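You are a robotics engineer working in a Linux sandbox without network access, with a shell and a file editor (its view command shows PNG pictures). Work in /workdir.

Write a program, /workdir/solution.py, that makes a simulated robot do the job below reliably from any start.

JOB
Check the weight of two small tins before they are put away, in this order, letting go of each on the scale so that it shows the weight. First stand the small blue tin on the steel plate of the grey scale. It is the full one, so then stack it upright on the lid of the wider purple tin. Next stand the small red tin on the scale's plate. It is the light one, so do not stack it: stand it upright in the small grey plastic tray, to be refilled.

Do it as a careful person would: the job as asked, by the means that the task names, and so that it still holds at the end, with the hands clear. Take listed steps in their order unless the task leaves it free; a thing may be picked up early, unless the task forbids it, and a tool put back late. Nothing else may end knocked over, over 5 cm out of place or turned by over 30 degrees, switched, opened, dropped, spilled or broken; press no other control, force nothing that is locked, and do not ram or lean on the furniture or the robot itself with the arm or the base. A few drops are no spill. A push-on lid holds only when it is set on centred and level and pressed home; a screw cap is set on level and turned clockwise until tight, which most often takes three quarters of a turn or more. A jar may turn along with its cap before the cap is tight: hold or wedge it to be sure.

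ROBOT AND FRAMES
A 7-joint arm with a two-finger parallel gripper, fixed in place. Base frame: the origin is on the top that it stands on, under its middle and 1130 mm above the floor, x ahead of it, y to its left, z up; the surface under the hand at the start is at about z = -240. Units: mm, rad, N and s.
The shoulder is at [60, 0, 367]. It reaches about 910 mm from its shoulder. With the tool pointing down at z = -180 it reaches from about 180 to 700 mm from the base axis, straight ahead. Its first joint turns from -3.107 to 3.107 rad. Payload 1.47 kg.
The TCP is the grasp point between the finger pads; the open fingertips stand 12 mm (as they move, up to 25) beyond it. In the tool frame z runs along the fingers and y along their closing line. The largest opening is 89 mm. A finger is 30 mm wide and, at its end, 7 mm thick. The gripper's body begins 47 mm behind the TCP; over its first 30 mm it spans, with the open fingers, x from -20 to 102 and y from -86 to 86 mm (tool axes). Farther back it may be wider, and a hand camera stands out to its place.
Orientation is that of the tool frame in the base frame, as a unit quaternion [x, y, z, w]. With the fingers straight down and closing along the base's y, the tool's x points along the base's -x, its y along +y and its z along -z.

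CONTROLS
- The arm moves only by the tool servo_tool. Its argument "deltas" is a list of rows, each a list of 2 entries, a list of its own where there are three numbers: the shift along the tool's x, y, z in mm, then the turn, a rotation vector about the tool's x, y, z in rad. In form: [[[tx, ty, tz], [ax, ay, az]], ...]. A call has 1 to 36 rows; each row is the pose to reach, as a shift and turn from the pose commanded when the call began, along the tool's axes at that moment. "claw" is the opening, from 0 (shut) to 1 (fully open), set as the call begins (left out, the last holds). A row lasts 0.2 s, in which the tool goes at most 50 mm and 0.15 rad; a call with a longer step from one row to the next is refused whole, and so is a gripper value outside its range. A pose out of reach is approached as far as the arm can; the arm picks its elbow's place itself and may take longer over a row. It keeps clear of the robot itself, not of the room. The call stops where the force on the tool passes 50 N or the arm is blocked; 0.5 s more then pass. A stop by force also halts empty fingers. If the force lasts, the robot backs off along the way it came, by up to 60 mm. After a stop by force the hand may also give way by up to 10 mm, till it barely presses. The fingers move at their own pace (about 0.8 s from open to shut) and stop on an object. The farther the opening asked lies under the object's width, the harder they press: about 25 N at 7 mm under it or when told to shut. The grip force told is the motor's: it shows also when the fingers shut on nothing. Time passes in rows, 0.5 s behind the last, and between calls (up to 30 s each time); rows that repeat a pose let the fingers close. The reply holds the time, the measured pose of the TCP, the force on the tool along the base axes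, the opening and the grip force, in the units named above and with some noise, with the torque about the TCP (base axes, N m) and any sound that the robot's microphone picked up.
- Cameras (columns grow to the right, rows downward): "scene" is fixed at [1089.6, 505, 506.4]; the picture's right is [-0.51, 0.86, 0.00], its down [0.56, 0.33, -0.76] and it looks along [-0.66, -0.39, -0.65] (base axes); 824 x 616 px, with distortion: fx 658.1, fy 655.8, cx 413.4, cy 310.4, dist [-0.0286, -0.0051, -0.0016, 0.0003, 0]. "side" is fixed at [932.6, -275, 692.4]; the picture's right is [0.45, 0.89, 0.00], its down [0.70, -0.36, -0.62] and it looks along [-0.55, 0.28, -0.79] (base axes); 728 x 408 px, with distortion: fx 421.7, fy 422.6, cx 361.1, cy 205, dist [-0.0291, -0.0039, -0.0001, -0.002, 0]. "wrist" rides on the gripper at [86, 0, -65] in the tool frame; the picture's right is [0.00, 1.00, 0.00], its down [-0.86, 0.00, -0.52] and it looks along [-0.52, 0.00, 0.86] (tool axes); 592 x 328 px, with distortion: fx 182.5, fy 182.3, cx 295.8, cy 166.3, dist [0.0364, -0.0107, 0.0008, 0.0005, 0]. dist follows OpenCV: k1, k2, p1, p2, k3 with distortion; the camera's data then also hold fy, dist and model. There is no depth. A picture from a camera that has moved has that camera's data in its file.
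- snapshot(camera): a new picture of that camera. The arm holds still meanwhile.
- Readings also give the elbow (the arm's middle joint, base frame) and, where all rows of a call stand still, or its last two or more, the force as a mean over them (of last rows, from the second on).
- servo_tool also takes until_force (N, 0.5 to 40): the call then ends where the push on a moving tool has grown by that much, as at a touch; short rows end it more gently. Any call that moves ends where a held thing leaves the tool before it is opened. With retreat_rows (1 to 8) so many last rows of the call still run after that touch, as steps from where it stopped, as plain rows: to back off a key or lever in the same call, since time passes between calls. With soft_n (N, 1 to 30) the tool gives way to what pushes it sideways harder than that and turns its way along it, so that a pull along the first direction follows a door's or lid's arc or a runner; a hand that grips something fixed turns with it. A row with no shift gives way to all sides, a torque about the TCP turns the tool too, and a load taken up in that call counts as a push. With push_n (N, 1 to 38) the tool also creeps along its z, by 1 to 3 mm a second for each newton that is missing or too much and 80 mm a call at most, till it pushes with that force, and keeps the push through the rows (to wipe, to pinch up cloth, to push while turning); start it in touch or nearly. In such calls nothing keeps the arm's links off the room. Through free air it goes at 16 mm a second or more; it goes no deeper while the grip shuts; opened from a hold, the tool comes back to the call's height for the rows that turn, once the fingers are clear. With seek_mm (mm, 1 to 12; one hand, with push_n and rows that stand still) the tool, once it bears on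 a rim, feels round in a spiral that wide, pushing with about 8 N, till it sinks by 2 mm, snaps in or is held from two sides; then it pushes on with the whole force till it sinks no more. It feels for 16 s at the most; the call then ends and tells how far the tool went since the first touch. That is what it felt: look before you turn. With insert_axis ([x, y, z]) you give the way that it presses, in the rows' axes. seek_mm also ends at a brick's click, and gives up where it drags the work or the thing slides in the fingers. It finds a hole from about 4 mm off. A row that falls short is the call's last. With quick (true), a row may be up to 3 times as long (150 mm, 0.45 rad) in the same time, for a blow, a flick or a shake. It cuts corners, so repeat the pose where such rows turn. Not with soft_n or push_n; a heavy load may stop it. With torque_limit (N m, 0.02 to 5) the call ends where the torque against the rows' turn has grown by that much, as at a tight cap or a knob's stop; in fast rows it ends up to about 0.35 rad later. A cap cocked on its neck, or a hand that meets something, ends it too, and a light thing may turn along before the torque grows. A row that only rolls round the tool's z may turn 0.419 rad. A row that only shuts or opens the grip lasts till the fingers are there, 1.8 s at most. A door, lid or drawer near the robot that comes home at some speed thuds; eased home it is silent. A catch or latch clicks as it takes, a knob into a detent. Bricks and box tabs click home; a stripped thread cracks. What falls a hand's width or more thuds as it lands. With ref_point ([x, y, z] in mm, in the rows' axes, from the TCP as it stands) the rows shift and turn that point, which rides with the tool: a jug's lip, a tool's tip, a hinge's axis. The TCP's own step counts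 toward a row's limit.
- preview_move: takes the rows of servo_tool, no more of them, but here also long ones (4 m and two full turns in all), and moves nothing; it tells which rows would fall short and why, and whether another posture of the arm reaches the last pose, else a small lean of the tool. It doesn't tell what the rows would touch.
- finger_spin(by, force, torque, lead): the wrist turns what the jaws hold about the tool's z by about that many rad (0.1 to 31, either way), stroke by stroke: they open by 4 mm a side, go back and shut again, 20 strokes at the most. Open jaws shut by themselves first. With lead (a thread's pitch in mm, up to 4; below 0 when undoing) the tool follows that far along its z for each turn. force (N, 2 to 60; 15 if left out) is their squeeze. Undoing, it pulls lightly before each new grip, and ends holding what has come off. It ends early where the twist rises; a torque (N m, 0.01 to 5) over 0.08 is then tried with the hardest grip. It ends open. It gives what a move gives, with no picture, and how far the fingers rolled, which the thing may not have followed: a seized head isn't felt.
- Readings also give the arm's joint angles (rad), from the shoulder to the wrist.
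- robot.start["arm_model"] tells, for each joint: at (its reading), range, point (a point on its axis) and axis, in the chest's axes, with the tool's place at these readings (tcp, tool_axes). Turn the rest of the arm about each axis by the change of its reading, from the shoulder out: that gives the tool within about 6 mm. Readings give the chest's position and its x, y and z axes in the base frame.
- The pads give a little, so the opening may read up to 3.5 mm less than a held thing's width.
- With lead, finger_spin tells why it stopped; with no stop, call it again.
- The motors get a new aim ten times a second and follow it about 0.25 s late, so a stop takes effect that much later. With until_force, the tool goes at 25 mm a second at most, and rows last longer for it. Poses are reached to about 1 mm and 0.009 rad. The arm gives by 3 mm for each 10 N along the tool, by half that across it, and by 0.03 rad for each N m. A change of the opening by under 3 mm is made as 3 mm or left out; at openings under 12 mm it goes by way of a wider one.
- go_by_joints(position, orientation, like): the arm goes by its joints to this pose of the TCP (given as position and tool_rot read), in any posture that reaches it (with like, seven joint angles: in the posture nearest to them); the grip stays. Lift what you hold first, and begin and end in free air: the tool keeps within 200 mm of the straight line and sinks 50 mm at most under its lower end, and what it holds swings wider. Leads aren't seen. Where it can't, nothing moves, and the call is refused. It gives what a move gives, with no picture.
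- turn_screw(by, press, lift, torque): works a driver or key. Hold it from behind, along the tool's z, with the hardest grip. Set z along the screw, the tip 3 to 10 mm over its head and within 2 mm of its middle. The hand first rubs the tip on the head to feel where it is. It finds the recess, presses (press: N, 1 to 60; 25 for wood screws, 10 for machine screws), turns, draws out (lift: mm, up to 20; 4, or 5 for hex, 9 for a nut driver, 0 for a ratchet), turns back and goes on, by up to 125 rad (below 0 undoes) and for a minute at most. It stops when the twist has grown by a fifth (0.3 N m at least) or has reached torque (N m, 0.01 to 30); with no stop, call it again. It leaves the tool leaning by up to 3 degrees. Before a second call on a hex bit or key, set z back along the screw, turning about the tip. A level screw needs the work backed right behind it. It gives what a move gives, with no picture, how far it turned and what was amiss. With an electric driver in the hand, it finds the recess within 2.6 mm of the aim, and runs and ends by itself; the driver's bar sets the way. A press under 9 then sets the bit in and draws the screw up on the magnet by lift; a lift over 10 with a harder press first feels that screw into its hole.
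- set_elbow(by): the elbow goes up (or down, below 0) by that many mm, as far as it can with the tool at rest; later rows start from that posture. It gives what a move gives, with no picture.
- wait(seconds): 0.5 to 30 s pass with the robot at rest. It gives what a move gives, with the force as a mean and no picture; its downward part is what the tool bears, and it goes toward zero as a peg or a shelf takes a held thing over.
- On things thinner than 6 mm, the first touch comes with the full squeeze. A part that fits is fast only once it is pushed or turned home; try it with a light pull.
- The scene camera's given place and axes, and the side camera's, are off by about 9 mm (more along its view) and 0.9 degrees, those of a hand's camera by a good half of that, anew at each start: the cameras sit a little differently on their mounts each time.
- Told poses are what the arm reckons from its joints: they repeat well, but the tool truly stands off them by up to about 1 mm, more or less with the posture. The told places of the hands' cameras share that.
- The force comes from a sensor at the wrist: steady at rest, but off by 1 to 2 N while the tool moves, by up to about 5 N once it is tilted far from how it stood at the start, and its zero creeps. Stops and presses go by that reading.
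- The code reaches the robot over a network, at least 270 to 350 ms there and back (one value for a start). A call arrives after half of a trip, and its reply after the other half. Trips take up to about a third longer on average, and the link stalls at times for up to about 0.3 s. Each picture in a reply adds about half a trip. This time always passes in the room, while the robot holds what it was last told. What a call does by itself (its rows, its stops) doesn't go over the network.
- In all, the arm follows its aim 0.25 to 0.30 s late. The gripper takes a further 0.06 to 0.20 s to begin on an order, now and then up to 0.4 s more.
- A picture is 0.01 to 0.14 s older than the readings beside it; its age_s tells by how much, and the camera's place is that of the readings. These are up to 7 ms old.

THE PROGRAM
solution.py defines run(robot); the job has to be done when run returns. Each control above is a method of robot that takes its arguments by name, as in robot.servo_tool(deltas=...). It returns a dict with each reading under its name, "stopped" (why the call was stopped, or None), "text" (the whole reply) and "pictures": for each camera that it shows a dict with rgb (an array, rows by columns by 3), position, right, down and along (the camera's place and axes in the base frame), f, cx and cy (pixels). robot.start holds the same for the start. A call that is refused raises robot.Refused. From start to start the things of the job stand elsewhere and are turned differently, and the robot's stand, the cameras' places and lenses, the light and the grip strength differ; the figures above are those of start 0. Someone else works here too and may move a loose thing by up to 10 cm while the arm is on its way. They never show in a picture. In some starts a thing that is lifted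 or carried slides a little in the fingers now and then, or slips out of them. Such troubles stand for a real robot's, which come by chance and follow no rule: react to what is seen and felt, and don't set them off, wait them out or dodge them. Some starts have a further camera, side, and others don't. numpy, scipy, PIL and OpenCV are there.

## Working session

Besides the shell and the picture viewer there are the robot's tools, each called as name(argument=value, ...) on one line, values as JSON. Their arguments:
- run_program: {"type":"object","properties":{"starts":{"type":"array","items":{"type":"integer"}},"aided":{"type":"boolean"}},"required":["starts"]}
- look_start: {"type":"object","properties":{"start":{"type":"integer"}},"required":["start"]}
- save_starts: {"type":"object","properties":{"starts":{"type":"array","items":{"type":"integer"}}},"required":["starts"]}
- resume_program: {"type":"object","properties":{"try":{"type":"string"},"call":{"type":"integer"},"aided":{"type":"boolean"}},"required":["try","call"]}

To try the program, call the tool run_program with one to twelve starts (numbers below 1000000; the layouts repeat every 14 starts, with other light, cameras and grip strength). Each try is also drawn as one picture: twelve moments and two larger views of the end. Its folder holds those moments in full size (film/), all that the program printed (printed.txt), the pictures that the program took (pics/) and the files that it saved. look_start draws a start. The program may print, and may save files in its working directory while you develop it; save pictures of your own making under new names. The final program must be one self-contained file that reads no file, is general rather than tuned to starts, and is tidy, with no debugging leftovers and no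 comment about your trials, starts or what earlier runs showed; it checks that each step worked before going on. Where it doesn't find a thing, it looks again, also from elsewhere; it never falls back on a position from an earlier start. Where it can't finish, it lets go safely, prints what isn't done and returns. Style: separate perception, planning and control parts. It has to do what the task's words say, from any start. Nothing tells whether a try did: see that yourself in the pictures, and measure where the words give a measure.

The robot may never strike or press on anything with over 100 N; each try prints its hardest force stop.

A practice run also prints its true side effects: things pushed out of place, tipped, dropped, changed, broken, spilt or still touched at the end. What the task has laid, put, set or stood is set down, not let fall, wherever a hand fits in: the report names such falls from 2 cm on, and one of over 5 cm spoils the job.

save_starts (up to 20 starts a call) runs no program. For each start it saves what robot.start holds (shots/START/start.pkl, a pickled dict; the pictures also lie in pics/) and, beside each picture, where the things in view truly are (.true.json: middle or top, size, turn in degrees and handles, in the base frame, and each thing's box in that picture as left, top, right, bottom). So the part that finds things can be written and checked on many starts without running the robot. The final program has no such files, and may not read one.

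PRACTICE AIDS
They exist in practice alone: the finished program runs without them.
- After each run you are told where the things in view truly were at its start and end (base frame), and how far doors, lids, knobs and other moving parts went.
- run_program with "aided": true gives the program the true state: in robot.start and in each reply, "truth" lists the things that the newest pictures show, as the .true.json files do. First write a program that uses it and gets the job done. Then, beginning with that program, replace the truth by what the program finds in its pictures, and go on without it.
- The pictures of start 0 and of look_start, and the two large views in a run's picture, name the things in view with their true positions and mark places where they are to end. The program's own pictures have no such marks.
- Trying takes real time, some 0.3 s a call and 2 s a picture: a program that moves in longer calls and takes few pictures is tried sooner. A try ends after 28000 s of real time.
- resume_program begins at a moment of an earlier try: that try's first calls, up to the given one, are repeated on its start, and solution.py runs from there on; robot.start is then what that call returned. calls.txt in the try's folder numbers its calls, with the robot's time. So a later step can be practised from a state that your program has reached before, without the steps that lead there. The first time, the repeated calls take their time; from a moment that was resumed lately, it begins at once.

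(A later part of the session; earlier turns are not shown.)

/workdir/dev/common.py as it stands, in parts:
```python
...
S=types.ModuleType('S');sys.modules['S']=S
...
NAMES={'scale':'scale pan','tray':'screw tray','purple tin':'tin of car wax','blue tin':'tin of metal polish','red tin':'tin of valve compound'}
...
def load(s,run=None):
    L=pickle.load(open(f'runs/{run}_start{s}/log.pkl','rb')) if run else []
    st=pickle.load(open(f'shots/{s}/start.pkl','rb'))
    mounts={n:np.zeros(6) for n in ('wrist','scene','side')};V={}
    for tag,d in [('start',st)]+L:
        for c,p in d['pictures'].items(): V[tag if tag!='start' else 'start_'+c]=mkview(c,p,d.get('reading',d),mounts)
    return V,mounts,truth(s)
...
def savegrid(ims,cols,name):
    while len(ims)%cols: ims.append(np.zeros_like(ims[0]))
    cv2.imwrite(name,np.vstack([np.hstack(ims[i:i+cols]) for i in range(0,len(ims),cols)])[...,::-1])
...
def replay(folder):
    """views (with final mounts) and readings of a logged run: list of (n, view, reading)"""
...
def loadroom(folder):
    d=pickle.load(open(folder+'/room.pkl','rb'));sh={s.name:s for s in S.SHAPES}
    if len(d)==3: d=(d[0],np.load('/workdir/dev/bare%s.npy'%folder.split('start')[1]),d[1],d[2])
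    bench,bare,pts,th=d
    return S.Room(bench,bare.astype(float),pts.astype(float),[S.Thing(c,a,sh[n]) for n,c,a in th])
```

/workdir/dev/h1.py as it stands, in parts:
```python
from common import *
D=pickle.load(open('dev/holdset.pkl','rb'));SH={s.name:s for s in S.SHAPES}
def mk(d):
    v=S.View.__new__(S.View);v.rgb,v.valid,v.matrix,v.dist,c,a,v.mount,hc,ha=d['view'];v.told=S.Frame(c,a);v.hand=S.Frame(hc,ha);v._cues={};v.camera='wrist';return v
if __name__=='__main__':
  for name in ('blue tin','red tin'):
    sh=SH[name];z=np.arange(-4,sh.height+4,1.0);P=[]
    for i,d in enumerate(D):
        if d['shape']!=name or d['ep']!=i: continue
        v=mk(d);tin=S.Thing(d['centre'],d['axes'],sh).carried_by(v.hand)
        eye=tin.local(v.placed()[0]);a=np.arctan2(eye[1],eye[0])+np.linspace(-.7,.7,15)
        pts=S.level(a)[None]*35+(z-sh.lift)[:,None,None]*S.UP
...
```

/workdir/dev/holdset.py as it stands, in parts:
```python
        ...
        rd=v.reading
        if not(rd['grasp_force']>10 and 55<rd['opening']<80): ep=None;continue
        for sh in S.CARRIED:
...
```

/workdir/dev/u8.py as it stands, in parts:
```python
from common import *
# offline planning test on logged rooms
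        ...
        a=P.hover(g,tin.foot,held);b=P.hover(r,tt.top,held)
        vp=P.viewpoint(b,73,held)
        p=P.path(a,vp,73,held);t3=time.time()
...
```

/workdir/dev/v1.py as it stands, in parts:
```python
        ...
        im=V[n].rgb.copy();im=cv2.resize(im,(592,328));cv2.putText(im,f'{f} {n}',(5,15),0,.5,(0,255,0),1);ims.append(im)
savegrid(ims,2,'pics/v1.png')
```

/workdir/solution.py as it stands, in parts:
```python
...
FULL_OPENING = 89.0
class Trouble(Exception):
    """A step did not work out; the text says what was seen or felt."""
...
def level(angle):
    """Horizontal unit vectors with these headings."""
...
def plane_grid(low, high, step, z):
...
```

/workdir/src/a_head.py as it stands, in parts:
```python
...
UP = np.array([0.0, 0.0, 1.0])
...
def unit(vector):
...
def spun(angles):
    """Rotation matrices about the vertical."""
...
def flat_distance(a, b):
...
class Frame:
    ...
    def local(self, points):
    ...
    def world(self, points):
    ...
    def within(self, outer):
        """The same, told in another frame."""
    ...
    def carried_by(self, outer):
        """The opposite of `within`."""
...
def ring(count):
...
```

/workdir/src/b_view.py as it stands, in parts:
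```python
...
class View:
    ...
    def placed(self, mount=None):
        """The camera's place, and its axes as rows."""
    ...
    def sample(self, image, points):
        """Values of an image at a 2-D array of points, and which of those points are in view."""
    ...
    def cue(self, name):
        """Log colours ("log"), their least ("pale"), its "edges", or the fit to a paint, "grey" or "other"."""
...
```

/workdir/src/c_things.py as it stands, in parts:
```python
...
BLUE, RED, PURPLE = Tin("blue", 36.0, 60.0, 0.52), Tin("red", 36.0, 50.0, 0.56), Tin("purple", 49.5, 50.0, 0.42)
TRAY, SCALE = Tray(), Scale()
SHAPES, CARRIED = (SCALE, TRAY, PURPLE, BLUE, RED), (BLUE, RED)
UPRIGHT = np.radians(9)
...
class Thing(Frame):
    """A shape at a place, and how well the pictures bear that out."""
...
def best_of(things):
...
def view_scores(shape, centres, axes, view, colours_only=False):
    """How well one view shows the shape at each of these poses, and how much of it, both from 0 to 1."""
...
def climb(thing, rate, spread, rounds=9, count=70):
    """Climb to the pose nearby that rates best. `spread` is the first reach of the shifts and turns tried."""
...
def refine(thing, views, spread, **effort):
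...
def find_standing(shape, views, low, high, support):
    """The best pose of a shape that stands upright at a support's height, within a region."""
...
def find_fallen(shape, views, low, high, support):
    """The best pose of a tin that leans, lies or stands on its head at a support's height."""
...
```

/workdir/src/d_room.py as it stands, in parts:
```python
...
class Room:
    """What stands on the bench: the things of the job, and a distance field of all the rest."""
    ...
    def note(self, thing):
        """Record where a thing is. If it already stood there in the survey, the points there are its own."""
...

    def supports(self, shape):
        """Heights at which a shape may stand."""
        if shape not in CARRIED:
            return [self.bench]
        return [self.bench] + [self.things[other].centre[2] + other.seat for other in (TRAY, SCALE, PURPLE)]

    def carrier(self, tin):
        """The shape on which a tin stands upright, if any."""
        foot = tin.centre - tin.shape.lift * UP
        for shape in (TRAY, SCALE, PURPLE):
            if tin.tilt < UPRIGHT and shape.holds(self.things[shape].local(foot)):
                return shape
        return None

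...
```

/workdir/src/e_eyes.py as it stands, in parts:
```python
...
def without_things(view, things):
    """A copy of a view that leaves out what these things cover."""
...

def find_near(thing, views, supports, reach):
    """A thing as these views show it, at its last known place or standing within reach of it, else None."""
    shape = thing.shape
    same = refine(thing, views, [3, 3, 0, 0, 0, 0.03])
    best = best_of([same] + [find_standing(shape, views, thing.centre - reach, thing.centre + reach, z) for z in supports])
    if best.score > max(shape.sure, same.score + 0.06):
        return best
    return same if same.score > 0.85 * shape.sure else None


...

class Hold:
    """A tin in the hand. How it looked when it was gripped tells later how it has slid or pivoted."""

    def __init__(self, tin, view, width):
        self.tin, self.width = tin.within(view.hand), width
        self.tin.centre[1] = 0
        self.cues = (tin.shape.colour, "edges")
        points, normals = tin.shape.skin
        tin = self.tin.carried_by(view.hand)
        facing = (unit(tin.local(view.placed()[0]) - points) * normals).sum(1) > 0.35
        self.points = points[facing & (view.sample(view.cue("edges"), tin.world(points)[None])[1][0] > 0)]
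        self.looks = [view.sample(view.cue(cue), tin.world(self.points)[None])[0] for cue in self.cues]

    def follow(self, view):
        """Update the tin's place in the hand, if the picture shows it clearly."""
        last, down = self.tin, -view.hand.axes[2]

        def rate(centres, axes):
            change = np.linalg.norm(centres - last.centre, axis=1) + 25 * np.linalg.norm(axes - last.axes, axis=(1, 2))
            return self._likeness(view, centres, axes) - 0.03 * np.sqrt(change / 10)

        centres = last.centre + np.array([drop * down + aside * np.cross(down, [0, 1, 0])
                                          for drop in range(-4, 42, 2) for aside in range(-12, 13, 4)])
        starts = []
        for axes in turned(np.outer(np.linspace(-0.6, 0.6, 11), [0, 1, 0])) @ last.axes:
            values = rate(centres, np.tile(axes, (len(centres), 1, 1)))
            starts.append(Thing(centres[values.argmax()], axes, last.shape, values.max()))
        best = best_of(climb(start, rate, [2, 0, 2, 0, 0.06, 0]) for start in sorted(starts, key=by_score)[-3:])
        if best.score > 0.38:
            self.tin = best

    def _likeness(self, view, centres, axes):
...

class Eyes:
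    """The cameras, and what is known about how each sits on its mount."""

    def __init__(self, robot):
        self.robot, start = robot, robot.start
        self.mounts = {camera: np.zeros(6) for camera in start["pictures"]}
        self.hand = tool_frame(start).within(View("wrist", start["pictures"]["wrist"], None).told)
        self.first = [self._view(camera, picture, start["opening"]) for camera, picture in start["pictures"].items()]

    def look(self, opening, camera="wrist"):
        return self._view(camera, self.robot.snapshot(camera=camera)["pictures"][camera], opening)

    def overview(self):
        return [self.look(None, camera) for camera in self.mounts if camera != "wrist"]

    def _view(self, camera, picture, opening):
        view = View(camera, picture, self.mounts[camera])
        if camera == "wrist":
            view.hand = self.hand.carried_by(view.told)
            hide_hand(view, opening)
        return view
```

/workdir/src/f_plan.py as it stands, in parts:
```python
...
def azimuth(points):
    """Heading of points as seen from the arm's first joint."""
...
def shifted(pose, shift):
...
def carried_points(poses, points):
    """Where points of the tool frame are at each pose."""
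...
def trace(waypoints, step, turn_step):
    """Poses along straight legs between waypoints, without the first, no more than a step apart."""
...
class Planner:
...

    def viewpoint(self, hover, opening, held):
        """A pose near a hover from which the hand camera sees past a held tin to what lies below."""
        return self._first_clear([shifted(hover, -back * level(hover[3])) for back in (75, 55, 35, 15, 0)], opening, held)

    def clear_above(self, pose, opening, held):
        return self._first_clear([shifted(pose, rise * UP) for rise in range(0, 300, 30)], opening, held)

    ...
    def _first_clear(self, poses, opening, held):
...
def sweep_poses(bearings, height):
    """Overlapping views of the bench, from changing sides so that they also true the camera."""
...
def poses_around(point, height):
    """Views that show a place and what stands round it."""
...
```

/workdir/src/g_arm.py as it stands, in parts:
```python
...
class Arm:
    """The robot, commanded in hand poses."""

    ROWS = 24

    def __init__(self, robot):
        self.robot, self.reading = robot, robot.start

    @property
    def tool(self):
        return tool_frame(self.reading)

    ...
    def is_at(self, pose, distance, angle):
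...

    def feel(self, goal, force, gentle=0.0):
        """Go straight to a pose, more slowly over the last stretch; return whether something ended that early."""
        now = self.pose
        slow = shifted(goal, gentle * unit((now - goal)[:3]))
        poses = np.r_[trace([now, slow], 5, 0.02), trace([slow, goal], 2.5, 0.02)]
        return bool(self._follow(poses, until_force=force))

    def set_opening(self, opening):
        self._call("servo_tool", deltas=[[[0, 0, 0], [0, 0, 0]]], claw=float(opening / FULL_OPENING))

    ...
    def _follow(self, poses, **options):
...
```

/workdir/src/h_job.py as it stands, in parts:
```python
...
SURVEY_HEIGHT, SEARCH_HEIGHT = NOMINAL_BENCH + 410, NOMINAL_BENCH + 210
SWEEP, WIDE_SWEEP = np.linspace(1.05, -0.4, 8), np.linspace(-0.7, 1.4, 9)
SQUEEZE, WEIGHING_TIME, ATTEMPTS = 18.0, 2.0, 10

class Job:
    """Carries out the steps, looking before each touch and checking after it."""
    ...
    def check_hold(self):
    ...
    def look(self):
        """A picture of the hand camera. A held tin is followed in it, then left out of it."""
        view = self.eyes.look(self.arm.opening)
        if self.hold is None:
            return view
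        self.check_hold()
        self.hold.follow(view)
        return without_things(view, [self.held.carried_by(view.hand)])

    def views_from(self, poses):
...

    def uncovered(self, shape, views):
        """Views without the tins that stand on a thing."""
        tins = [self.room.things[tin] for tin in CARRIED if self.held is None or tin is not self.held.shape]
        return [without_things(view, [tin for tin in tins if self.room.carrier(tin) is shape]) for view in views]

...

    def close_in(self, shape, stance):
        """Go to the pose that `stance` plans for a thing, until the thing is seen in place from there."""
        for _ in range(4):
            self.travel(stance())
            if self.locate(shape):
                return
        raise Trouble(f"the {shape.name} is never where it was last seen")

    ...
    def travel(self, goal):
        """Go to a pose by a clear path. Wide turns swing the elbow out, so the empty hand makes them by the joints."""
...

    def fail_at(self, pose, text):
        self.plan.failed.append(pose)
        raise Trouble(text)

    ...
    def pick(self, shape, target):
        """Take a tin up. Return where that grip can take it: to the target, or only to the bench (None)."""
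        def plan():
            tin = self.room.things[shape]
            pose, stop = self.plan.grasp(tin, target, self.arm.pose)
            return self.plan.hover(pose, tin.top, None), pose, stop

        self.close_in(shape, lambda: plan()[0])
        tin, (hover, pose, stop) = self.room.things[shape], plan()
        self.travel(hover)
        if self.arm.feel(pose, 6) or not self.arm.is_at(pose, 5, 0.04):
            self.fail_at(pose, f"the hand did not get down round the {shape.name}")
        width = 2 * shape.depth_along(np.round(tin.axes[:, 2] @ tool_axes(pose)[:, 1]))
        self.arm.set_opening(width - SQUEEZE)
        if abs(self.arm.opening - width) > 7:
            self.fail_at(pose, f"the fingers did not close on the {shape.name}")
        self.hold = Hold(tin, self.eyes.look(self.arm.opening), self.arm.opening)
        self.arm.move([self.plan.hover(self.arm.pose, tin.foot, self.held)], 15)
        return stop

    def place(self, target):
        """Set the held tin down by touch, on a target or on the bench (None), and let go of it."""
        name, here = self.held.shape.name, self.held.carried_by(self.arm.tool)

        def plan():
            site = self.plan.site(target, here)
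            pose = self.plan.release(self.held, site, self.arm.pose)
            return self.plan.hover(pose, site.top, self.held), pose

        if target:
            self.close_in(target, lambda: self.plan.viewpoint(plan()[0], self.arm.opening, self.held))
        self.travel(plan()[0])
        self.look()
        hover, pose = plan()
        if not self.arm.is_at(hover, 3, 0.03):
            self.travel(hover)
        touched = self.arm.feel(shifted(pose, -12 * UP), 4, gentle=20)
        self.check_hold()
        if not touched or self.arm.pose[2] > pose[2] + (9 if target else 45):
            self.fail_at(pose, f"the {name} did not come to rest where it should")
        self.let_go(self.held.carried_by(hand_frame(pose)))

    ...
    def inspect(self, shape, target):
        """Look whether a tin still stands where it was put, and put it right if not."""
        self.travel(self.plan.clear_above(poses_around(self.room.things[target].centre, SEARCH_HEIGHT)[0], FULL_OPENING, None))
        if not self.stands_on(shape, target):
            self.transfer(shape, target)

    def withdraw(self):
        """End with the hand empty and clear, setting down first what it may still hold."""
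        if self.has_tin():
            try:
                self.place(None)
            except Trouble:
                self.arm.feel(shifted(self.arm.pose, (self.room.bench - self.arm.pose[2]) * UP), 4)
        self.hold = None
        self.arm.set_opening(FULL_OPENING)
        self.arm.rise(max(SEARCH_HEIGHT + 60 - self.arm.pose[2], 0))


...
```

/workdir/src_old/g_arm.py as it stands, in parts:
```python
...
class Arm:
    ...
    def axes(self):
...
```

```bash
cd /workdir && cat > dev/h2.py <<'EOF'
from h1 import *
from dataclasses import replace
def template(tin,view):
    sh=tin.shape;eye=tin.carried_by(view.hand).local(view.placed()[0])
    out=S.ring(90);facing=out@S.unit(eye*[1,1,0])-sh.radius/np.hypot(*eye[:2])
    shares=np.linspace(-0.05,1.0,36)
    paint=((shares>.09)&(shares<.33))|((shares>.655)&(shares<.87))
    front=out[facing>0.08];side=out[np.argsort(np.abs(facing))[:2]]
    flat=np.r_[front*(sh.radius-1),np.concatenate([side*(sh.radius+g) for g in (1.5,3,4.5,6,8)]),np.concatenate([side*(sh.radius-g) for g in (2.5,4)])]
    on=np.r_[np.ones(len(front)),np.zeros(10),np.ones(4)]
    pts=flat[None]+((shares-.5)*sh.height)[:,None,None]*S.UP
    return pts.reshape(-1,3),np.outer(paint,on).ravel()
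def like(view,sh,pts,look,centres,axes):
    P=view.hand.world(centres[:,None]+pts@axes.swapaxes(1,2))
    values,seen=view.sample(view.cue(sh.colour),P);count=seen.sum(1,keepdims=True)+1.0
    now,then=(seen*(x-(x*seen).sum(1,keepdims=True)/count) for x in (values,look))
    return (now*then).sum(1)/np.sqrt((now**2).sum(1)*(then**2).sum(1)+1)
def follow(last,view,pts,look,dof,w):
    down=-view.hand.axes[2]
    def rate(c,a):
        d=c-last.centre;side=np.linalg.norm(d-np.outer(d@down,down),axis=1)+25*np.linalg.norm(a-last.axes,axis=(1,2))
        return like(view,last.shape,pts,look,c,a)-w*side/10
    c=last.centre+np.outer(np.arange(-8,42,1.0),down);v=rate(c,np.tile(last.axes,(len(c),1,1)))
    best=S.Thing(c[v.argmax()],last.axes,last.shape,v.max())
    if dof==3: best=S.climb(best,rate,[4,0,3,0,0.12,0],rounds=10,count=50)
    return best
for mode,dof,w in (('abs',1,0),('abs',3,0.0),('abs',3,.04),('dif',1,0),('dif',3,0),('dif',3,.04)):
    E=[];t0=time.time()
    for i,d in enumerate(D):
        v=mk(d);sh=SH[d['shape']]
        if d['ep']==i or (i and D[i-1]['ep']!=d['ep']):
            tin=S.Thing(d['centre'].copy(),d['axes'],sh);pts,look=template(tin,v)
            if mode=='dif':
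                val,seen=v.sample(v.cue(sh.colour),tin.carried_by(v.hand).world(pts)[None]);pts=pts[seen[0]>0];look=val[0][seen[0]>0]
            if mode=='dif': continue
        tin=follow(tin,v,pts,look,dof,w)
        E.append(np.r_[(tin.centre-d['centre'])[[0,2]],np.degrees(np.arccos(min(1,tin.axes[:,2]@d['axes'][:,2]))),tin.score,i])
    E=np.array(E);print(mode,dof,w,'mean',E[:,:4].mean(0),'p90',np.percentile(np.abs(E[:,:3]),90,axis=0),'max',np.abs(E[:,:3]).max(0),'minscore %.2f'%E[:,3].min(),'%.2fs'%((time.time()-t0)/len(E)))
    bad=E[np.abs(E[:,:2]).max(1)>4]
    print('   ',[(D[int(b[4])]['run'][9:],D[int(b[4])]['n'],b[:4].round(1).tolist()) for b in bad[:5]],len(bad))
EOF
cd /workdir && python3 dev/h2.py
```

```text
abs 1 0 mean [-0.4   0.65  0.    0.73] p90 [1.47 4.   0.  ] max [ 7.62 14.51  0.  ] minscore 0.36 0.02s
    [('9', 64, [-7.0, 13.3, 0.0, 0.4]), ('9', 67, [-7.6, 14.5, 0.0, 0.4]), ('9', 69, [-7.3, 13.9, 0.0, 0.4]), ('8', 32, [-1.3, 4.8, 0.0, 0.7]), ('8', 35, [-2.2, 4.8, 0.0, 0.7])] 15
abs 3 0.0 mean [-1.65  3.32  2.25  0.77] p90 [3.39 7.79 3.5 ] max [ 7.6  14.02 14.79] minscore 0.43 0.10s
    [('0', 36, [-2.7, 4.9, 3.7, 0.8]), ('0', 38, [-2.8, 4.8, 3.8, 0.8]), ('0', 52, [-3.1, 4.6, 3.1, 0.8]), ('0', 54, [-3.8, 5.8, 3.0, 0.8]), ('9', 37, [-1.5, 4.6, 2.8, 0.8])] 81
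abs 3 0.04 mean [-1.55  3.14  1.85  0.76] p90 [3.33 8.58 2.99] max [10.37 18.76  5.89] minscore 0.44 0.11s
    [('0', 52, [-3.1, 4.5, 2.8, 0.8]), ('0', 54, [-3.3, 4.9, 2.7, 0.8]), ('9', 37, [-1.7, 4.7, 2.6, 0.8]), ('9', 53, [-2.5, 4.9, 1.8, 0.8]), ('9', 64, [-8.7, 15.9, 1.5, 0.4])] 74
dif 1 0 mean [-0.24 -0.06  0.    0.9 ] p90 [1.64 2.85 0.  ] max [2.91 4.81 0.  ] minscore 0.71 0.02s
    [('3', 176, [-2.6, 4.8, 0.0, 0.8])] 1
dif 3 0 mean [ 0.7  -1.51  0.88  0.93] p90 [2.44 4.88 1.66] max [3.73 7.35 3.89] minscore 0.72 0.07s
    [('3', 48, [1.7, -4.4, 1.0, 0.9]), ('3', 52, [2.7, -4.5, 1.5, 0.9]), ('3', 54, [2.5, -4.3, 1.1, 0.9]), ('3', 56, [2.0, -4.7, 1.1, 0.9]), ('3', 58, [2.7, -4.7, 1.3, 0.9])] 33
dif 3 0.04 mean [ 0.31 -0.67  0.97  0.93] p90 [2.47 5.61 2.07] max [3.68 7.31 3.84] minscore 0.71 0.07s
    [('3', 56, [1.8, -4.5, 1.0, 0.9]), ('3', 58, [2.6, -4.5, 1.1, 0.9]), ('3', 60, [2.2, -4.5, 1.1, 0.9]), ('3', 64, [2.3, -5.0, 1.5, 0.9]), ('3', 66, [1.7, -4.6, 1.4, 0.9])] 40
```

```bash
cd /workdir && python3 - <<'EOF'
p='src/e_eyes.py'; s=open(p).read()
a=s.index('class Hold:'); b=s.index('class Eyes:')
s=s[:a]+'''class Hold:
    """A tin in the hand. Where its paint showed when it was gripped tells later how far it has slid down."""

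    def __init__(self, tin, view, width):
        self.tin, self.width = tin.within(view.hand), width
        self.tin.centre[1] = 0
        tin, (points, normals) = self.tin.carried_by(view.hand), tin.shape.skin
        paint, seen = view.sample(view.cue(tin.shape.colour), tin.world(points)[None])
        shown = (seen[0] > 0) & ((unit(tin.local(view.placed()[0]) - points) * normals).sum(1) > 0.2)
        self.points, self.paint = points[shown], paint[0, shown]

    def follow(self, view):
        """Update the tin's place in the hand, if the picture shows it clearly."""
        tin = self.tin.carried_by(view.hand)
        slides = np.outer(np.arange(-6, 42, 0.5), -UP)
        paint, seen = view.sample(view.cue(tin.shape.colour), tin.world(self.points) + slides[:, None])
        count = seen.sum(1, keepdims=True) + 1.0
        now, then = (seen * (x - (x * seen).sum(1, keepdims=True) / count) for x in (paint, self.paint))
        likeness = (now * then).sum(1) / np.sqrt((now ** 2).sum(1) * (then ** 2).sum(1) + 1)
        if likeness.max() > 0.5:
            self.tin = Thing(tin.centre + slides[likeness.argmax()], tin.axes, tin.shape, likeness.max()).within(view.hand)


'''+s[b:]
open(p,'w').write(s)
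EOF
cat > dev/h3.py <<'EOF'
from h1 import *
E=[];t0=time.time()
for i,d in enumerate(D):
    v=mk(d);sh=SH[d['shape']]
    if d['ep']==i or (i and D[i-1]['ep']!=d['ep']):
        H=S.Hold(S.Thing(d['centre'].copy(),d['axes'],sh).carried_by(v.hand),v,72);continue
    H.tin.score=0;H.follow(v);E.append(np.r_[(H.tin.centre-d['centre'])[[0,2]],H.tin.score,i])
E=np.array(E);print('mean',E[:,:3].mean(0),'p90',np.percentile(np.abs(E[:,:2]),90,axis=0),'max',np.abs(E[:,:2]).max(0),'minscore %.2f'%E[:,2].min(),'%.2fs'%((time.time()-t0)/len(E)))
bad=E[np.abs(E[:,:2]).max(1)>3]
print('   ',[(D[int(b[3])]['run'][9:],D[int(b[3])]['n'],b[:3].round(1).tolist()) for b in bad[:15]],len(bad))
EOF
python3 dev/h3.py
cat > dev/nearset.py <<'EOF'
from common import *
# for every close view: partial-view score, coverage and fit error of the targets, tins masked by truth
def tr(T,sh,bench):
    t=T.get(NAMES[sh.name])
    if not t: return None
    c=np.array(t.get('centre',t.get('top')),float);c[2]+=bench+240
    if sh is S.TRAY: c[2]=bench+30
    return S.Thing(c,S.spun(np.radians(t['yaw'])),sh) if (t.get('tilt') or 0)<3 or sh in S.CARRIED else None
def cases(f):
    bench=pickle.load(open(f'runs/{f}/room.pkl','rb'))[0]
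    lines=open(f'runs/{f}/printed.txt').read().split('\n');n=None;want={}
    for l in lines:
        if ' snap wrist' in l: n=int(l.split()[0])
        if '# find_near' in l:
            for sh in (S.SCALE,S.TRAY,S.PURPLE):
                if sh.name in l or ('None' in l and sh is S.SCALE): want.setdefault(n,set()).add(sh)
    for v in replay('runs/'+f):
        if v.camera=='wrist' and v.n in want:
            for sh in want[v.n]:
                t=tr(v.truth,sh,bench)
                if t is None: continue
                tins=[x for x in (tr(v.truth,c,bench) for c in S.CARRIED) if x and (S.flat_distance(x.centre,t.centre)<60 or np.linalg.norm(x.centre-v.hand.centre)<45)]
                yield f,v.n,t,S.without_things(v,tins),bench,v.reading['grasp_force']>10
if __name__=='__main__':
  for f in sys.argv[1:]:
    row=[]
    for f,n,t,v,bench,held in cases(f):
        if f.endswith('3') and n>60: continue
        sc,cov=(x[0] for x in S.view_scores(t.shape,t.centre[None],t.axes[None],v))
        fit=S.climb(t,lambda c,a:S.view_scores(t.shape,c,a,v)[0],[3,3,0,0,0,.03])
        offs=[S.climb(S.Thing(t.centre+30*o,t.axes,t.shape),lambda c,a:S.view_scores(t.shape,c,a,v)[0],[3,3,0,0,0,.03]).score for o in S.ring(4)]
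        row.append('%s%s%d %.2f c%.2f fit %.2f %s off %.2f'%(t.shape.name[:4],'*' if held else ' ',n,sc,cov,fit.score,(fit.centre-t.centre)[:2].round(0),max(offs)))
    print(f);print('\n'.join('  '+' | '.join(row[i:i+3]) for i in range(0,len(row),3)))
EOF
python3 dev/nearset.py 008_start{3,0,8,9}
```

```text
mean [-0.05 -0.32  0.91] p90 [1.2  2.44] max [1.91 3.37] minscore 0.00 0.02s
    [('3', 126, [0.7, -3.2, 0.9]), ('3', 132, [1.4, -3.2, 0.9]), ('3', 140, [0.7, -3.2, 0.9]), ('3', 148, [0.9, -3.4, 1.0])] 4
008_start3
  scal*40 0.79 c0.67 fit 0.86 [-1. -0.] off 0.49 | scal*52 0.79 c0.67 fit 0.84 [-1. -0.] off 0.49
008_start0
  scal*36 0.81 c0.89 fit 0.84 [1. 0.] off 0.49 | scal 43 0.78 c1.00 fit 0.81 [ 1. -1.] off 0.47 | purp*52 0.72 c1.00 fit 0.76 [ 0. -1.] off 0.51
  purp 59 0.54 c0.64 fit 0.65 [ 1. -0.] off 0.57 | scal*68 0.80 c0.86 fit 0.86 [0. 0.] off 0.50 | scal 76 0.77 c1.00 fit 0.80 [ 1. -1.] off 0.55
  tray*87 0.80 c1.00 fit 0.82 [1. 0.] off 0.56 | tray 94 0.71 c1.00 fit 0.77 [1. 0.] off 0.55 | purp 98 0.54 c0.39 fit 0.64 [-1.  0.] off 0.65
008_start8
  scal*35 0.79 c1.00 fit 0.86 [0. 1.] off 0.51 | scal 42 0.81 c1.00 fit 0.82 [ 0. -1.] off 0.57 | purp*51 0.75 c1.00 fit 0.77 [ 0. -0.] off 0.58
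  purp 58 0.53 c0.57 fit 0.67 [1. 0.] off 0.60 | scal*67 0.78 c1.00 fit 0.88 [-0.  1.] off 0.52 | scal 74 0.78 c1.00 fit 0.81 [ 0. -1.] off 0.45
  tray*83 0.79 c1.00 fit 0.80 [0. 0.] off 0.40 | tray 90 0.74 c1.00 fit 0.75 [0. 0.] off 0.42 | purp 92 0.62 c0.12 fit 0.72 [ 1. -0.] off 0.59
  purp*101 0.74 c1.00 fit 0.77 [ 0. -0.] off 0.58 | purp*103 0.74 c1.00 fit 0.76 [ 0. -0.] off 0.55 | purp 110 0.57 c0.47 fit 0.67 [1. 0.] off 0.58
008_start9
  scal*35 0.79 c0.97 fit 0.84 [1. 1.] off 0.50 | scal 42 0.77 c1.00 fit 0.80 [ 1. -1.] off 0.46 | purp*51 0.66 c1.00 fit 0.77 [-0. -1.] off 0.54
  purp 58 0.55 c0.47 fit 0.59 [ 0. -1.] off 0.53 | scal*67 0.79 c1.00 fit 0.86 [ 0. -1.] off 0.45 | scal 74 0.81 c1.00 fit 0.84 [ 2. -1.] off 0.58
  tray*85 0.70 c1.00 fit 0.77 [1. 1.] off 0.54 | tray*93 0.77 c1.00 fit 0.83 [-0.  1.] off 0.55 | tray*100 0.72 c1.00 fit 0.80 [2. 1.] off 0.57
  tray 107 0.74 c1.00 fit 0.81 [1. 1.] off 0.57 | purp 111 0.52 c0.42 fit 0.61 [-0. -2.] off 0.65 | purp*120 0.61 c1.00 fit 0.75 [ 1. -1.] off 0.58
  purp 127 0.41 c0.71 fit 0.59 [ 1. -1.] off 0.47
```

```bash
cd /workdir && cat > dev/hov.py <<'EOF'
from nearset import *
ims=[]
for f in sys.argv[1:]:
    bench=pickle.load(open(f'runs/{f}/room.pkl','rb'))[0]
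    for v in replay('runs/'+f):
        if v.camera!='wrist' or v.reading['grasp_force']<10: continue
        for sh in (S.PURPLE,S.SCALE):
            t=tr(v.truth,sh,bench)
            if t is None or S.flat_distance(t.centre,v.hand.centre)>25 or not t.top+40<v.hand.centre[2]<t.top+75: continue
            tins=[x for x in (tr(v.truth,c,bench) for c in S.CARRIED) if x and np.linalg.norm(x.centre-v.hand.centre)<45]
            w=S.without_things(v,tins)
            sc,cov=(x[0] for x in S.view_scores(t.shape,t.centre[None],t.axes[None],w))
            fit=S.climb(t,lambda c,a:S.view_scores(t.shape,c,a,w)[0],[3,3,0,0,0,.03])
            offs=[S.climb(S.Thing(t.centre+30*o,t.axes,t.shape),lambda c,a:S.view_scores(t.shape,c,a,w)[0],[3,3,0,0,0,.03]).score for o in S.ring(4)]
            print(f,'%s %d %.2f c%.2f fit %.2f %s off %s'%(t.shape.name[:4],v.n,sc,cov,fit.score,(fit.centre-t.centre)[:2].round(0),np.array(offs)))
            if sh is S.PURPLE and len(ims)<4: ims.append(np.uint8(v.rgb*(0.5+0.5*w.valid[...,None])))
savegrid(ims,2,'pics/v1.png')
EOF
python3 dev/hov.py 008_start{0,8,9,11,7}
```

```text
008_start0 scal 38 0.81 c1.00 fit 0.89 [ 0. -1.] off [0.51 0.46 0.31 0.31]
008_start0 purp 54 0.54 c0.95 fit 0.62 [ 1. -0.] off [0.41 0.37 0.5  0.42]
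008_start0 scal 70 0.78 c1.00 fit 0.87 [ 1. -1.] off [0.47 0.45 0.39 0.51]
008_start8 scal 37 0.87 c1.00 fit 0.88 [ 0. -0.] off [0.48 0.28 0.28 0.34]
008_start8 purp 53 0.55 c0.96 fit 0.63 [ 1. -0.] off [0.42 0.41 0.5  0.4 ]
008_start8 scal 69 0.85 c1.00 fit 0.89 [ 0. -0.] off [0.49 0.31 0.31 0.35]
008_start8 scal 80 0.84 c1.00 fit 0.86 [-0. -1.] off [0.47 0.39 0.28 0.35]
008_start8 purp 105 0.52 c0.94 fit 0.62 [ 1. -0.] off [0.48 0.44 0.5  0.42]
008_start9 scal 37 0.84 c1.00 fit 0.87 [ 0. -1.] off [0.49 0.49 0.3  0.32]
008_start9 purp 53 0.55 c0.93 fit 0.63 [ 0. -1.] off [0.41 0.32 0.32 0.38]
008_start9 scal 69 0.84 c1.00 fit 0.90 [ 1. -2.] off [0.62 0.36 0.27 0.3 ]
008_start9 purp 122 0.50 c1.00 fit 0.61 [ 1. -1.] off [0.45 0.34 0.32 0.39]
008_start11 scal 42 0.76 c1.00 fit 0.85 [-2. -1.] off [0.47 0.49 0.36 0.31]
008_start11 purp 58 0.38 c1.00 fit 0.57 [-2. -1.] off [0.47 0.36 0.5  0.39]
008_start11 scal 75 0.81 c1.00 fit 0.88 [-2. -1.] off [0.46 0.45 0.31 0.42]
008_start11 scal 86 0.74 c1.00 fit 0.81 [-3. -2.] off [0.46 0.36 0.38 0.38]
008_start7 scal 38 0.83 c1.00 fit 0.88 [ 0. -1.] off [0.49 0.43 0.31 0.33]
008_start7 purp 54 0.55 c0.97 fit 0.62 [ 0. -1.] off [0.41 0.44 0.5  0.37]
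008_start7 scal 92 0.84 c1.00 fit 0.90 [-0. -1.] off [0.49 0.42 0.32 0.34]
008_start7 scal 105 0.51 c1.00 fit 0.87 [-1.  5.] off [0.43 0.66 0.55 0.35]
008_start7 purp 155 0.58 c1.00 fit 0.62 [ 0. -1.] off [0.42 0.4  0.5  0.45]
```

View /workdir/pics/v1.png

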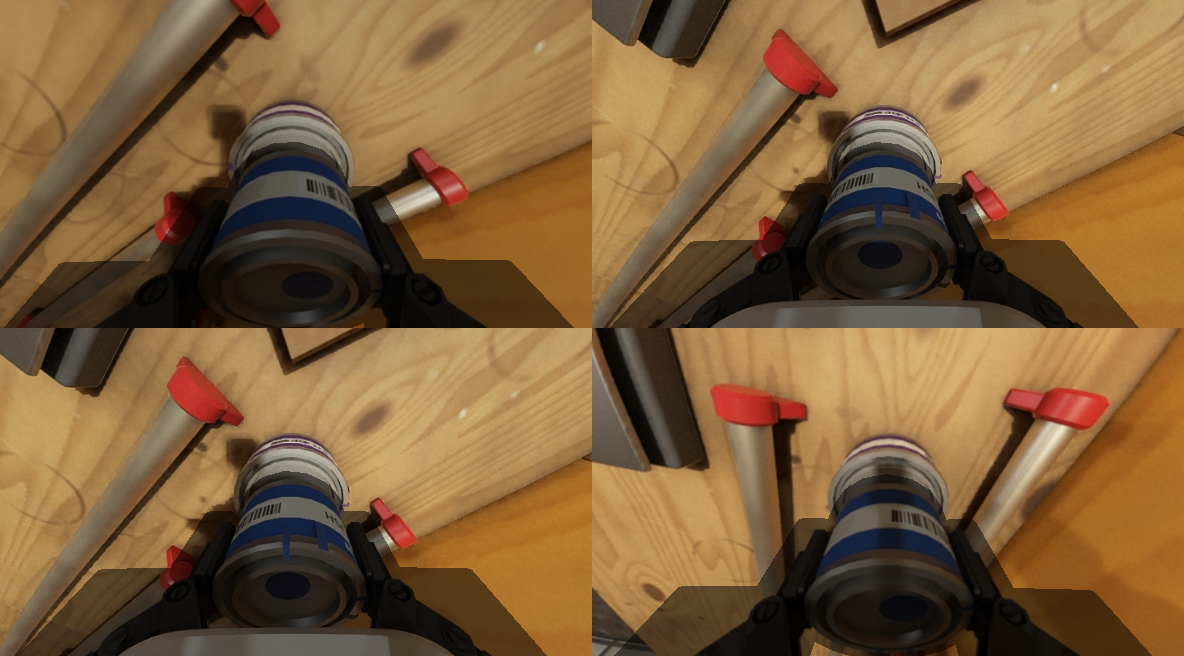

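```bash
cd /workdir && python3 - <<'EOF'
p='src/e_eyes.py'; s=open(p).read()
a=s.index('def find_near('); b=s.index('class Hold:')
s=s[:a]+'''def fit_closely(thing, view):
    """The pose nearby that best fits the part of a thing which a view shows. Too small a part scores 0."""
    thing = climb(thing, lambda centres, axes: view_scores(thing.shape, centres, axes, view)[0], [3, 3, 0, 0, 0, 0.03])
    shown = view_scores(thing.shape, thing.centre[None], thing.axes[None], view)[1][0]
    return replace(thing, score=thing.score * (shown > 0.25))


def find_near(thing, view, supports):
    """A thing as a close view shows it, at its last known place or standing on one of the supports, else None."""
    shape, same = thing.shape, fit_closely(thing, view)
    moved = best_of(find_standing(shape, [view], *support) for support in supports)
    if moved and moved.score > max(shape.sure, same.score + 0.06):
        return moved
    return same if same.score > max(0.9 * shape.sure, 0.53) else None


def find_anyhow(shape, views, supports):
    """A thing on one of the supports, else None. A tin that is carried about may also lean or lie there."""
    found = best_of(find_standing(shape, views, *support) for support in supports)
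    if shape in CARRIED:
        low, high, bench = supports[0]
        starts = [found] + [find_fallen(shape, views, low, high, bench + rise) for rise in (0, 40)]
        fallen = best_of(refine(start, views, [3, 3, 5, 0.1, 0.1, 0.1], rounds=14) for start in starts if start)
        if fallen and (found is None or fallen.score > found.score + (0.02 if fallen.tilt > UPRIGHT else 0.06)):
            found = fallen
    return found if found and found.score > shape.sure else None


'''+s[b:]
open(p,'w').write(s)

p='src/d_room.py'; s=open(p).read()
a=s.index('    def supports('); b=s.index('    def carrier(')
s=s[:a]+'''    def supports(self, shape, low, high):
        """Where a shape may stand within a region, as (low corner, high corner, height); the bench comes first."""
        supports = [(low, high, self.bench)]
        for thing in (self.things[other] for other in (TRAY, SCALE, PURPLE) if shape in CARRIED):
            outline = thing.world(thing.shape.outline)
            supports.append((np.maximum(low, outline.min(0)), np.minimum(high, outline.max(0)), thing.centre[2] + thing.shape.seat))
        return supports

'''+s[b:]
open(p,'w').write(s)

p='src/f_plan.py'; s=open(p).read()
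a=s.index('    def viewpoint('); b=s.index('    def clear_above(')
s=s[:a]+'''    def viewpoint(self, hover, target, opening, held):
        """A pose at or near a hover from which the held tin does not hide the target."""
        backs = (50, 35, 20, 0) if isinstance(target, Tin) else (0,)
        return self._first_clear([shifted(hover, -back * level(hover[3])) for back in backs], opening, held)

'''+s[b:]
open(p,'w').write(s)

p='src/g_arm.py'; s=open(p).read()
a=s.index('    def feel('); b=s.index('    def set_opening(')
s=s[:a]+'''    def feel(self, above, goal, force, gentle=0.0):
        """Go down from above a pose, more slowly over the last stretch; return whether something ended that early."""
        slow = shifted(goal, gentle * UP)
        poses = np.r_[trace([self.pose, above, slow], 5, 0.02), trace([slow, goal], 2.5, 0.02)]
        return bool(self._follow(poses, until_force=force))

'''+s[b:]
s=s.replace("ROWS = 24","ROWS = 30")
open(p,'w').write(s)

p='src/h_job.py'; s=open(p).read()
a=s.index('    def uncovered('); b=s.index('    def close_in(')
s=s[:a]+'''    def uncovered(self, shape, view):
        """A view without the tins that may stand on a thing."""
        loose = [tin for tin in CARRIED if self.hold is None or tin is not self.held.shape]
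        return without_things(view, [self.room.things[tin] for tin in loose if shape not in CARRIED])

    def locate(self, *shapes):
        """Find things again, from here or else from elsewhere; return whether all are where they were."""
        view, in_place = self.look(), True
        for shape in shapes:
            known = self.room.things[shape]
            supports = self.room.supports(shape, known.centre - 130, known.centre + 130)
            found = find_near(known, self.uncovered(shape, view), supports) or self.search(shape, known.centre)
            in_place &= np.linalg.norm(found.centre - known.centre) < 12
            self.room.note(found)
        return in_place

    def search(self, shape, last):
        """Look for a thing round where it last was, then all over the bench."""
        height = SEARCH_HEIGHT - (50 if self.hold else 0)
        for poses, low, high in ((poses_around(last, height), last - 200, last + 200),
                                 (sweep_poses(WIDE_SWEEP, height + 90), Room.LOW, Room.HIGH)):
            views = [self.uncovered(shape, view) for view in self.views_from(poses) + self.eyes.overview()]
            found = find_anyhow(shape, views, self.room.supports(shape, low, high))
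            if found:
                return found
        raise Trouble(f"the {shape.name} is nowhere to be seen")

'''+s[b:]
s=s.replace('''    def fail_at(''','''    def descend(self, hover, goal, force, gentle=0.0):
        """Feel the way down from a hover; return whether something was met."""
        if not self.arm.is_at(hover, 14, 0.06):
            self.travel(hover)
        return self.arm.feel(hover, goal, force, gentle)

    def fail_at(''')
s=s.replace('''        self.travel(hover)
        if self.arm.feel(pose, 6) or not''','''        if self.descend(hover, pose, 6) or not''')
a=s.index('        if target:\n            self.close_in'); b=s.index('        self.check_hold()\n        if not touched')
s=s[:a]+'''        if target:
            self.close_in(target, lambda: self.plan.viewpoint(plan()[0], target, self.arm.opening, self.held))
        hover, pose = plan()
        touched = self.descend(hover, shifted(pose, (-12 if target else -25) * UP), 4, gentle=22)
'''+s[b:]
s=s.replace("(9 if target else 45)","(16 if target else 45)")
s=s.replace("self.arm.feel(shifted(self.arm.pose, (self.room.bench - self.arm.pose[2]) * UP), 4)","self.arm.feel(self.arm.pose, shifted(self.arm.pose, (self.room.bench - self.arm.pose[2]) * UP), 4)")
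s=s.replace("        self.travel(self.plan.clear_above(poses_around(self.room.things[target].centre, SEARCH_HEIGHT)[0], FULL_OPENING, None))\n",
"""        tin = self.room.things[shape]
        above = self.plan.hover(np.r_[tin.centre, azimuth(tin.centre), 0], tin.top + 10, None)
        self.travel(self.plan.clear_above(above, FULL_OPENING, None))
""")
s=s.replace("18.0, 2.0, 10","18.0, 2.0, 14")
open(p,'w').write(s)
EOF
grep -n "def search" -A8 src/c_things.py
cat > dev/inject.py <<'EOF'

# ---- development: let the tin fall over edges, to practise the recovery ----
_JOB = []; _job_init = Job.__init__
def _jinit(self, robot):
    _job_init(self, robot); _JOB.append(self)
    self._rng = np.random.default_rng(int(np.asarray(robot.start['pictures']['scene']['rgb']).sum()) + SEED); self._due = False; self._left = DROPS
Job.__init__ = _jinit
_transfer = Job.transfer
def _tr(self, shape, target):
    self._due = self._left > 0 and (target in WHICH); return _transfer(self, shape, target)
Job.transfer = _tr
_arm_follow = Arm._follow
def _dropping(self, poses, **options):
    job = _JOB[0]
    if job._due and job.hold and not options and flat_distance(poses[0], poses[-1]) > 100:
        under = carried_points(poses, job.held.centre[None])[:, 0]; under[:, 2] = job.room.bench + 15
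        gaps = job.room.gaps(under, [job.held.shape])
        ok = np.flatnonzero((gaps > -6) & (gaps < 30) & (np.arange(len(poses)) > 1) & (np.arange(len(poses)) < len(poses) - 1))
        if len(ok):
            k = job._rng.choice(ok); job._due = False; job._left -= 1
            _arm_follow(self, poses[:k + 1]); width = self.opening
            print('   # INJECT drop at', under[k].round(), 'gap %.0f' % gaps[k])
            self.set_opening(FULL_OPENING); self.set_opening(width - 20)
            return 'stopped: the held thing left the tool (injected)'
    return _arm_follow(self, poses, **options)
Arm._follow = _dropping
SEED, DROPS, WHICH = 0, 4, (SCALE, PURPLE, TRAY)
EOF
cat > build.sh <<'EOF'
#!/bin/bash
cd /workdir
if [ "$1" = dev ]; then cat src/[a-z]_*.py dev/logger.py > solution.py; elif [ "$1" = drop ]; then cat src/[a-z]_*.py dev/logger.py dev/inject.py > solution.py; else cat src/[a-z]_*.py > solution.py; fi
python3 -c "import ast;ast.parse(open('/workdir/solution.py').read())" && wc -l solution.py
EOF
sed -i 's/vp=P.viewpoint(b,73,held)/vp=P.viewpoint(b,tg,73,held)/' dev/u8.py; python3 dev/u8.py 008_start7 008_start3 && ./build.sh drop
cat > dev/near2.py <<'EOF'
from nearset import *
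for f in sys.argv[1:]:
    room=loadroom('runs/'+f);row=[]
    for f,n,t,v,bench,held in cases(f):
        if f.endswith('3') and n>60: continue
        r=S.find_near(t,v,room.supports(t.shape,t.centre-130,t.centre+130))
        row.append('%s%d '%(t.shape.name[:2],n)+('None' if r is None else '%.2f/%.0f'%(r.score,S.flat_distance(r.centre,t.centre))))
    print(f,' '.join(row))
    print([len(S.plane_grid(l,h,6,z).ravel()) for l,h,z in room.supports(S.BLUE,room.things[S.BLUE].centre-130,room.things[S.BLUE].centre+130)])
EOF
python3 dev/near2.py 008_start{3,0,8,9,11}
```

```text
240:def search(shape, views, centres, turns, spread, keep=5):
241-    """The best pose of a shape, starting from every pairing of these places and turns."""
242-    if len(centres) > 200:
243-        blur = np.ones((25, 25) if shape.colour in PAINT_HUES else (1, 1))
244-        rows = np.resize(centres, (len(centres) // 200 + 1, 200, 3))
245-        shown = [np.multiply(*view.sample(cv2.dilate(view.cue(shape.colour), blur), rows)) for view in views]
246-        centres = centres[np.max(shown, 0).ravel()[:len(centres)] > 0.5]
247-    if not len(centres):
248-        return None
== 008_start7 94419 139
blue scale [ 367.  462. -205.] turn 0 lean 0 d24 t0.00 -> [ 654.  191. -159.] turn 0 lean 0 t0.00 off [13. 13.] back 0 vias 0 rise 0 (1.3 0.1 0.0)
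blue purpl [ 654.  191. -159.] turn 0 lean 0 d24 t0.00 -> [ 414.   31. -155.] turn 0 lean 0 t0.00 off [0. 0.] back 50 vias 0 rise 0 (0.2 0.0 0.0)
red  scale [ 574.  425. -215.] turn 0 lean 22 d24 t0.00 -> [ 654.  191. -169.] turn 0 lean 22 t0.00 off [13. 13.] back 0 vias 0 rise 0 (0.3 0.0 0.0)
red  tray [ 654.  191. -154.] turn 130 lean -8 d9 t0.00 -> [ 603. -300. -196.] turn 130 lean -8 t0.09 off [0. 0.] back 0 vias 0 rise 0 (0.4 0.0 0.0)
== 008_start3 100905 147
blue scale [ 462.  449. -206.] turn 0 lean 0 d24 t0.00 -> [ 648.  237. -160.] turn 0 lean 0 t0.00 off [ 0. 34.] back 0 vias 0 rise 0 (1.1 0.0 0.0)
blue purpl [ 648.  237. -160.] turn 0 lean 0 d24 t0.00 -> [ 403.  120. -156.] turn 0 lean 0 t0.00 off [0. 0.] back 50 vias 0 rise 0 (0.2 0.0 0.0)
red  scale [ 591.  458. -195.] turn 0 lean 33 d3 t0.00 -> [ 634.  231. -149.] turn 0 lean 33 t0.00 off [ 0. 34.] back 0 vias 0 rise 0 (0.1 0.0 0.0)
red  tray [ 648.  237. -155.] turn 80 lean -8 d9 t0.00 -> [ 572. -218. -197.] turn 80 lean -8 t0.10 off [0. 0.] back 0 vias 0 rise 0 (0.4 0.0 0.0)
1549 solution.py
008_start3 sc40 0.86/1 sc52 0.84/1
[5808, 0, 819, 0]
008_start0 sc36 0.84/1 sc43 0.81/1 pu52 0.76/1 pu59 0.65/1 sc68 0.86/0 sc76 0.80/1 tr87 0.82/1 tr94 0.77/1 pu98 None
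[5808, 0, 0, 0]
008_start8 sc35 0.86/1 sc42 0.82/1 pu51 0.77/0 pu58 0.67/1 sc67 0.88/1 sc74 0.81/1 tr83 0.80/0 tr90 0.75/0 pu92 None pu101 0.77/1 pu103 0.76/1 pu110 0.67/1
[5808, 0, 462, 0]
008_start9 sc35 0.84/1 sc42 0.80/1 pu51 0.77/1 pu58 0.59/1 sc67 0.86/1 sc74 0.84/2 tr85 0.77/1 tr93 0.83/1 tr100 0.80/2 tr107 0.81/2 pu111 0.61/2 pu120 0.75/2 pu127 0.59/2
[5808, 0, 1344, 0]
008_start11 sc40 0.85/1 sc47 0.81/2 pu56 0.76/3 pu64 0.58/2 sc73 0.86/2 sc80 0.81/2 tr89 0.86/3 tr96 0.79/2 pu98 None
[5808, 0, 0, 0]
```

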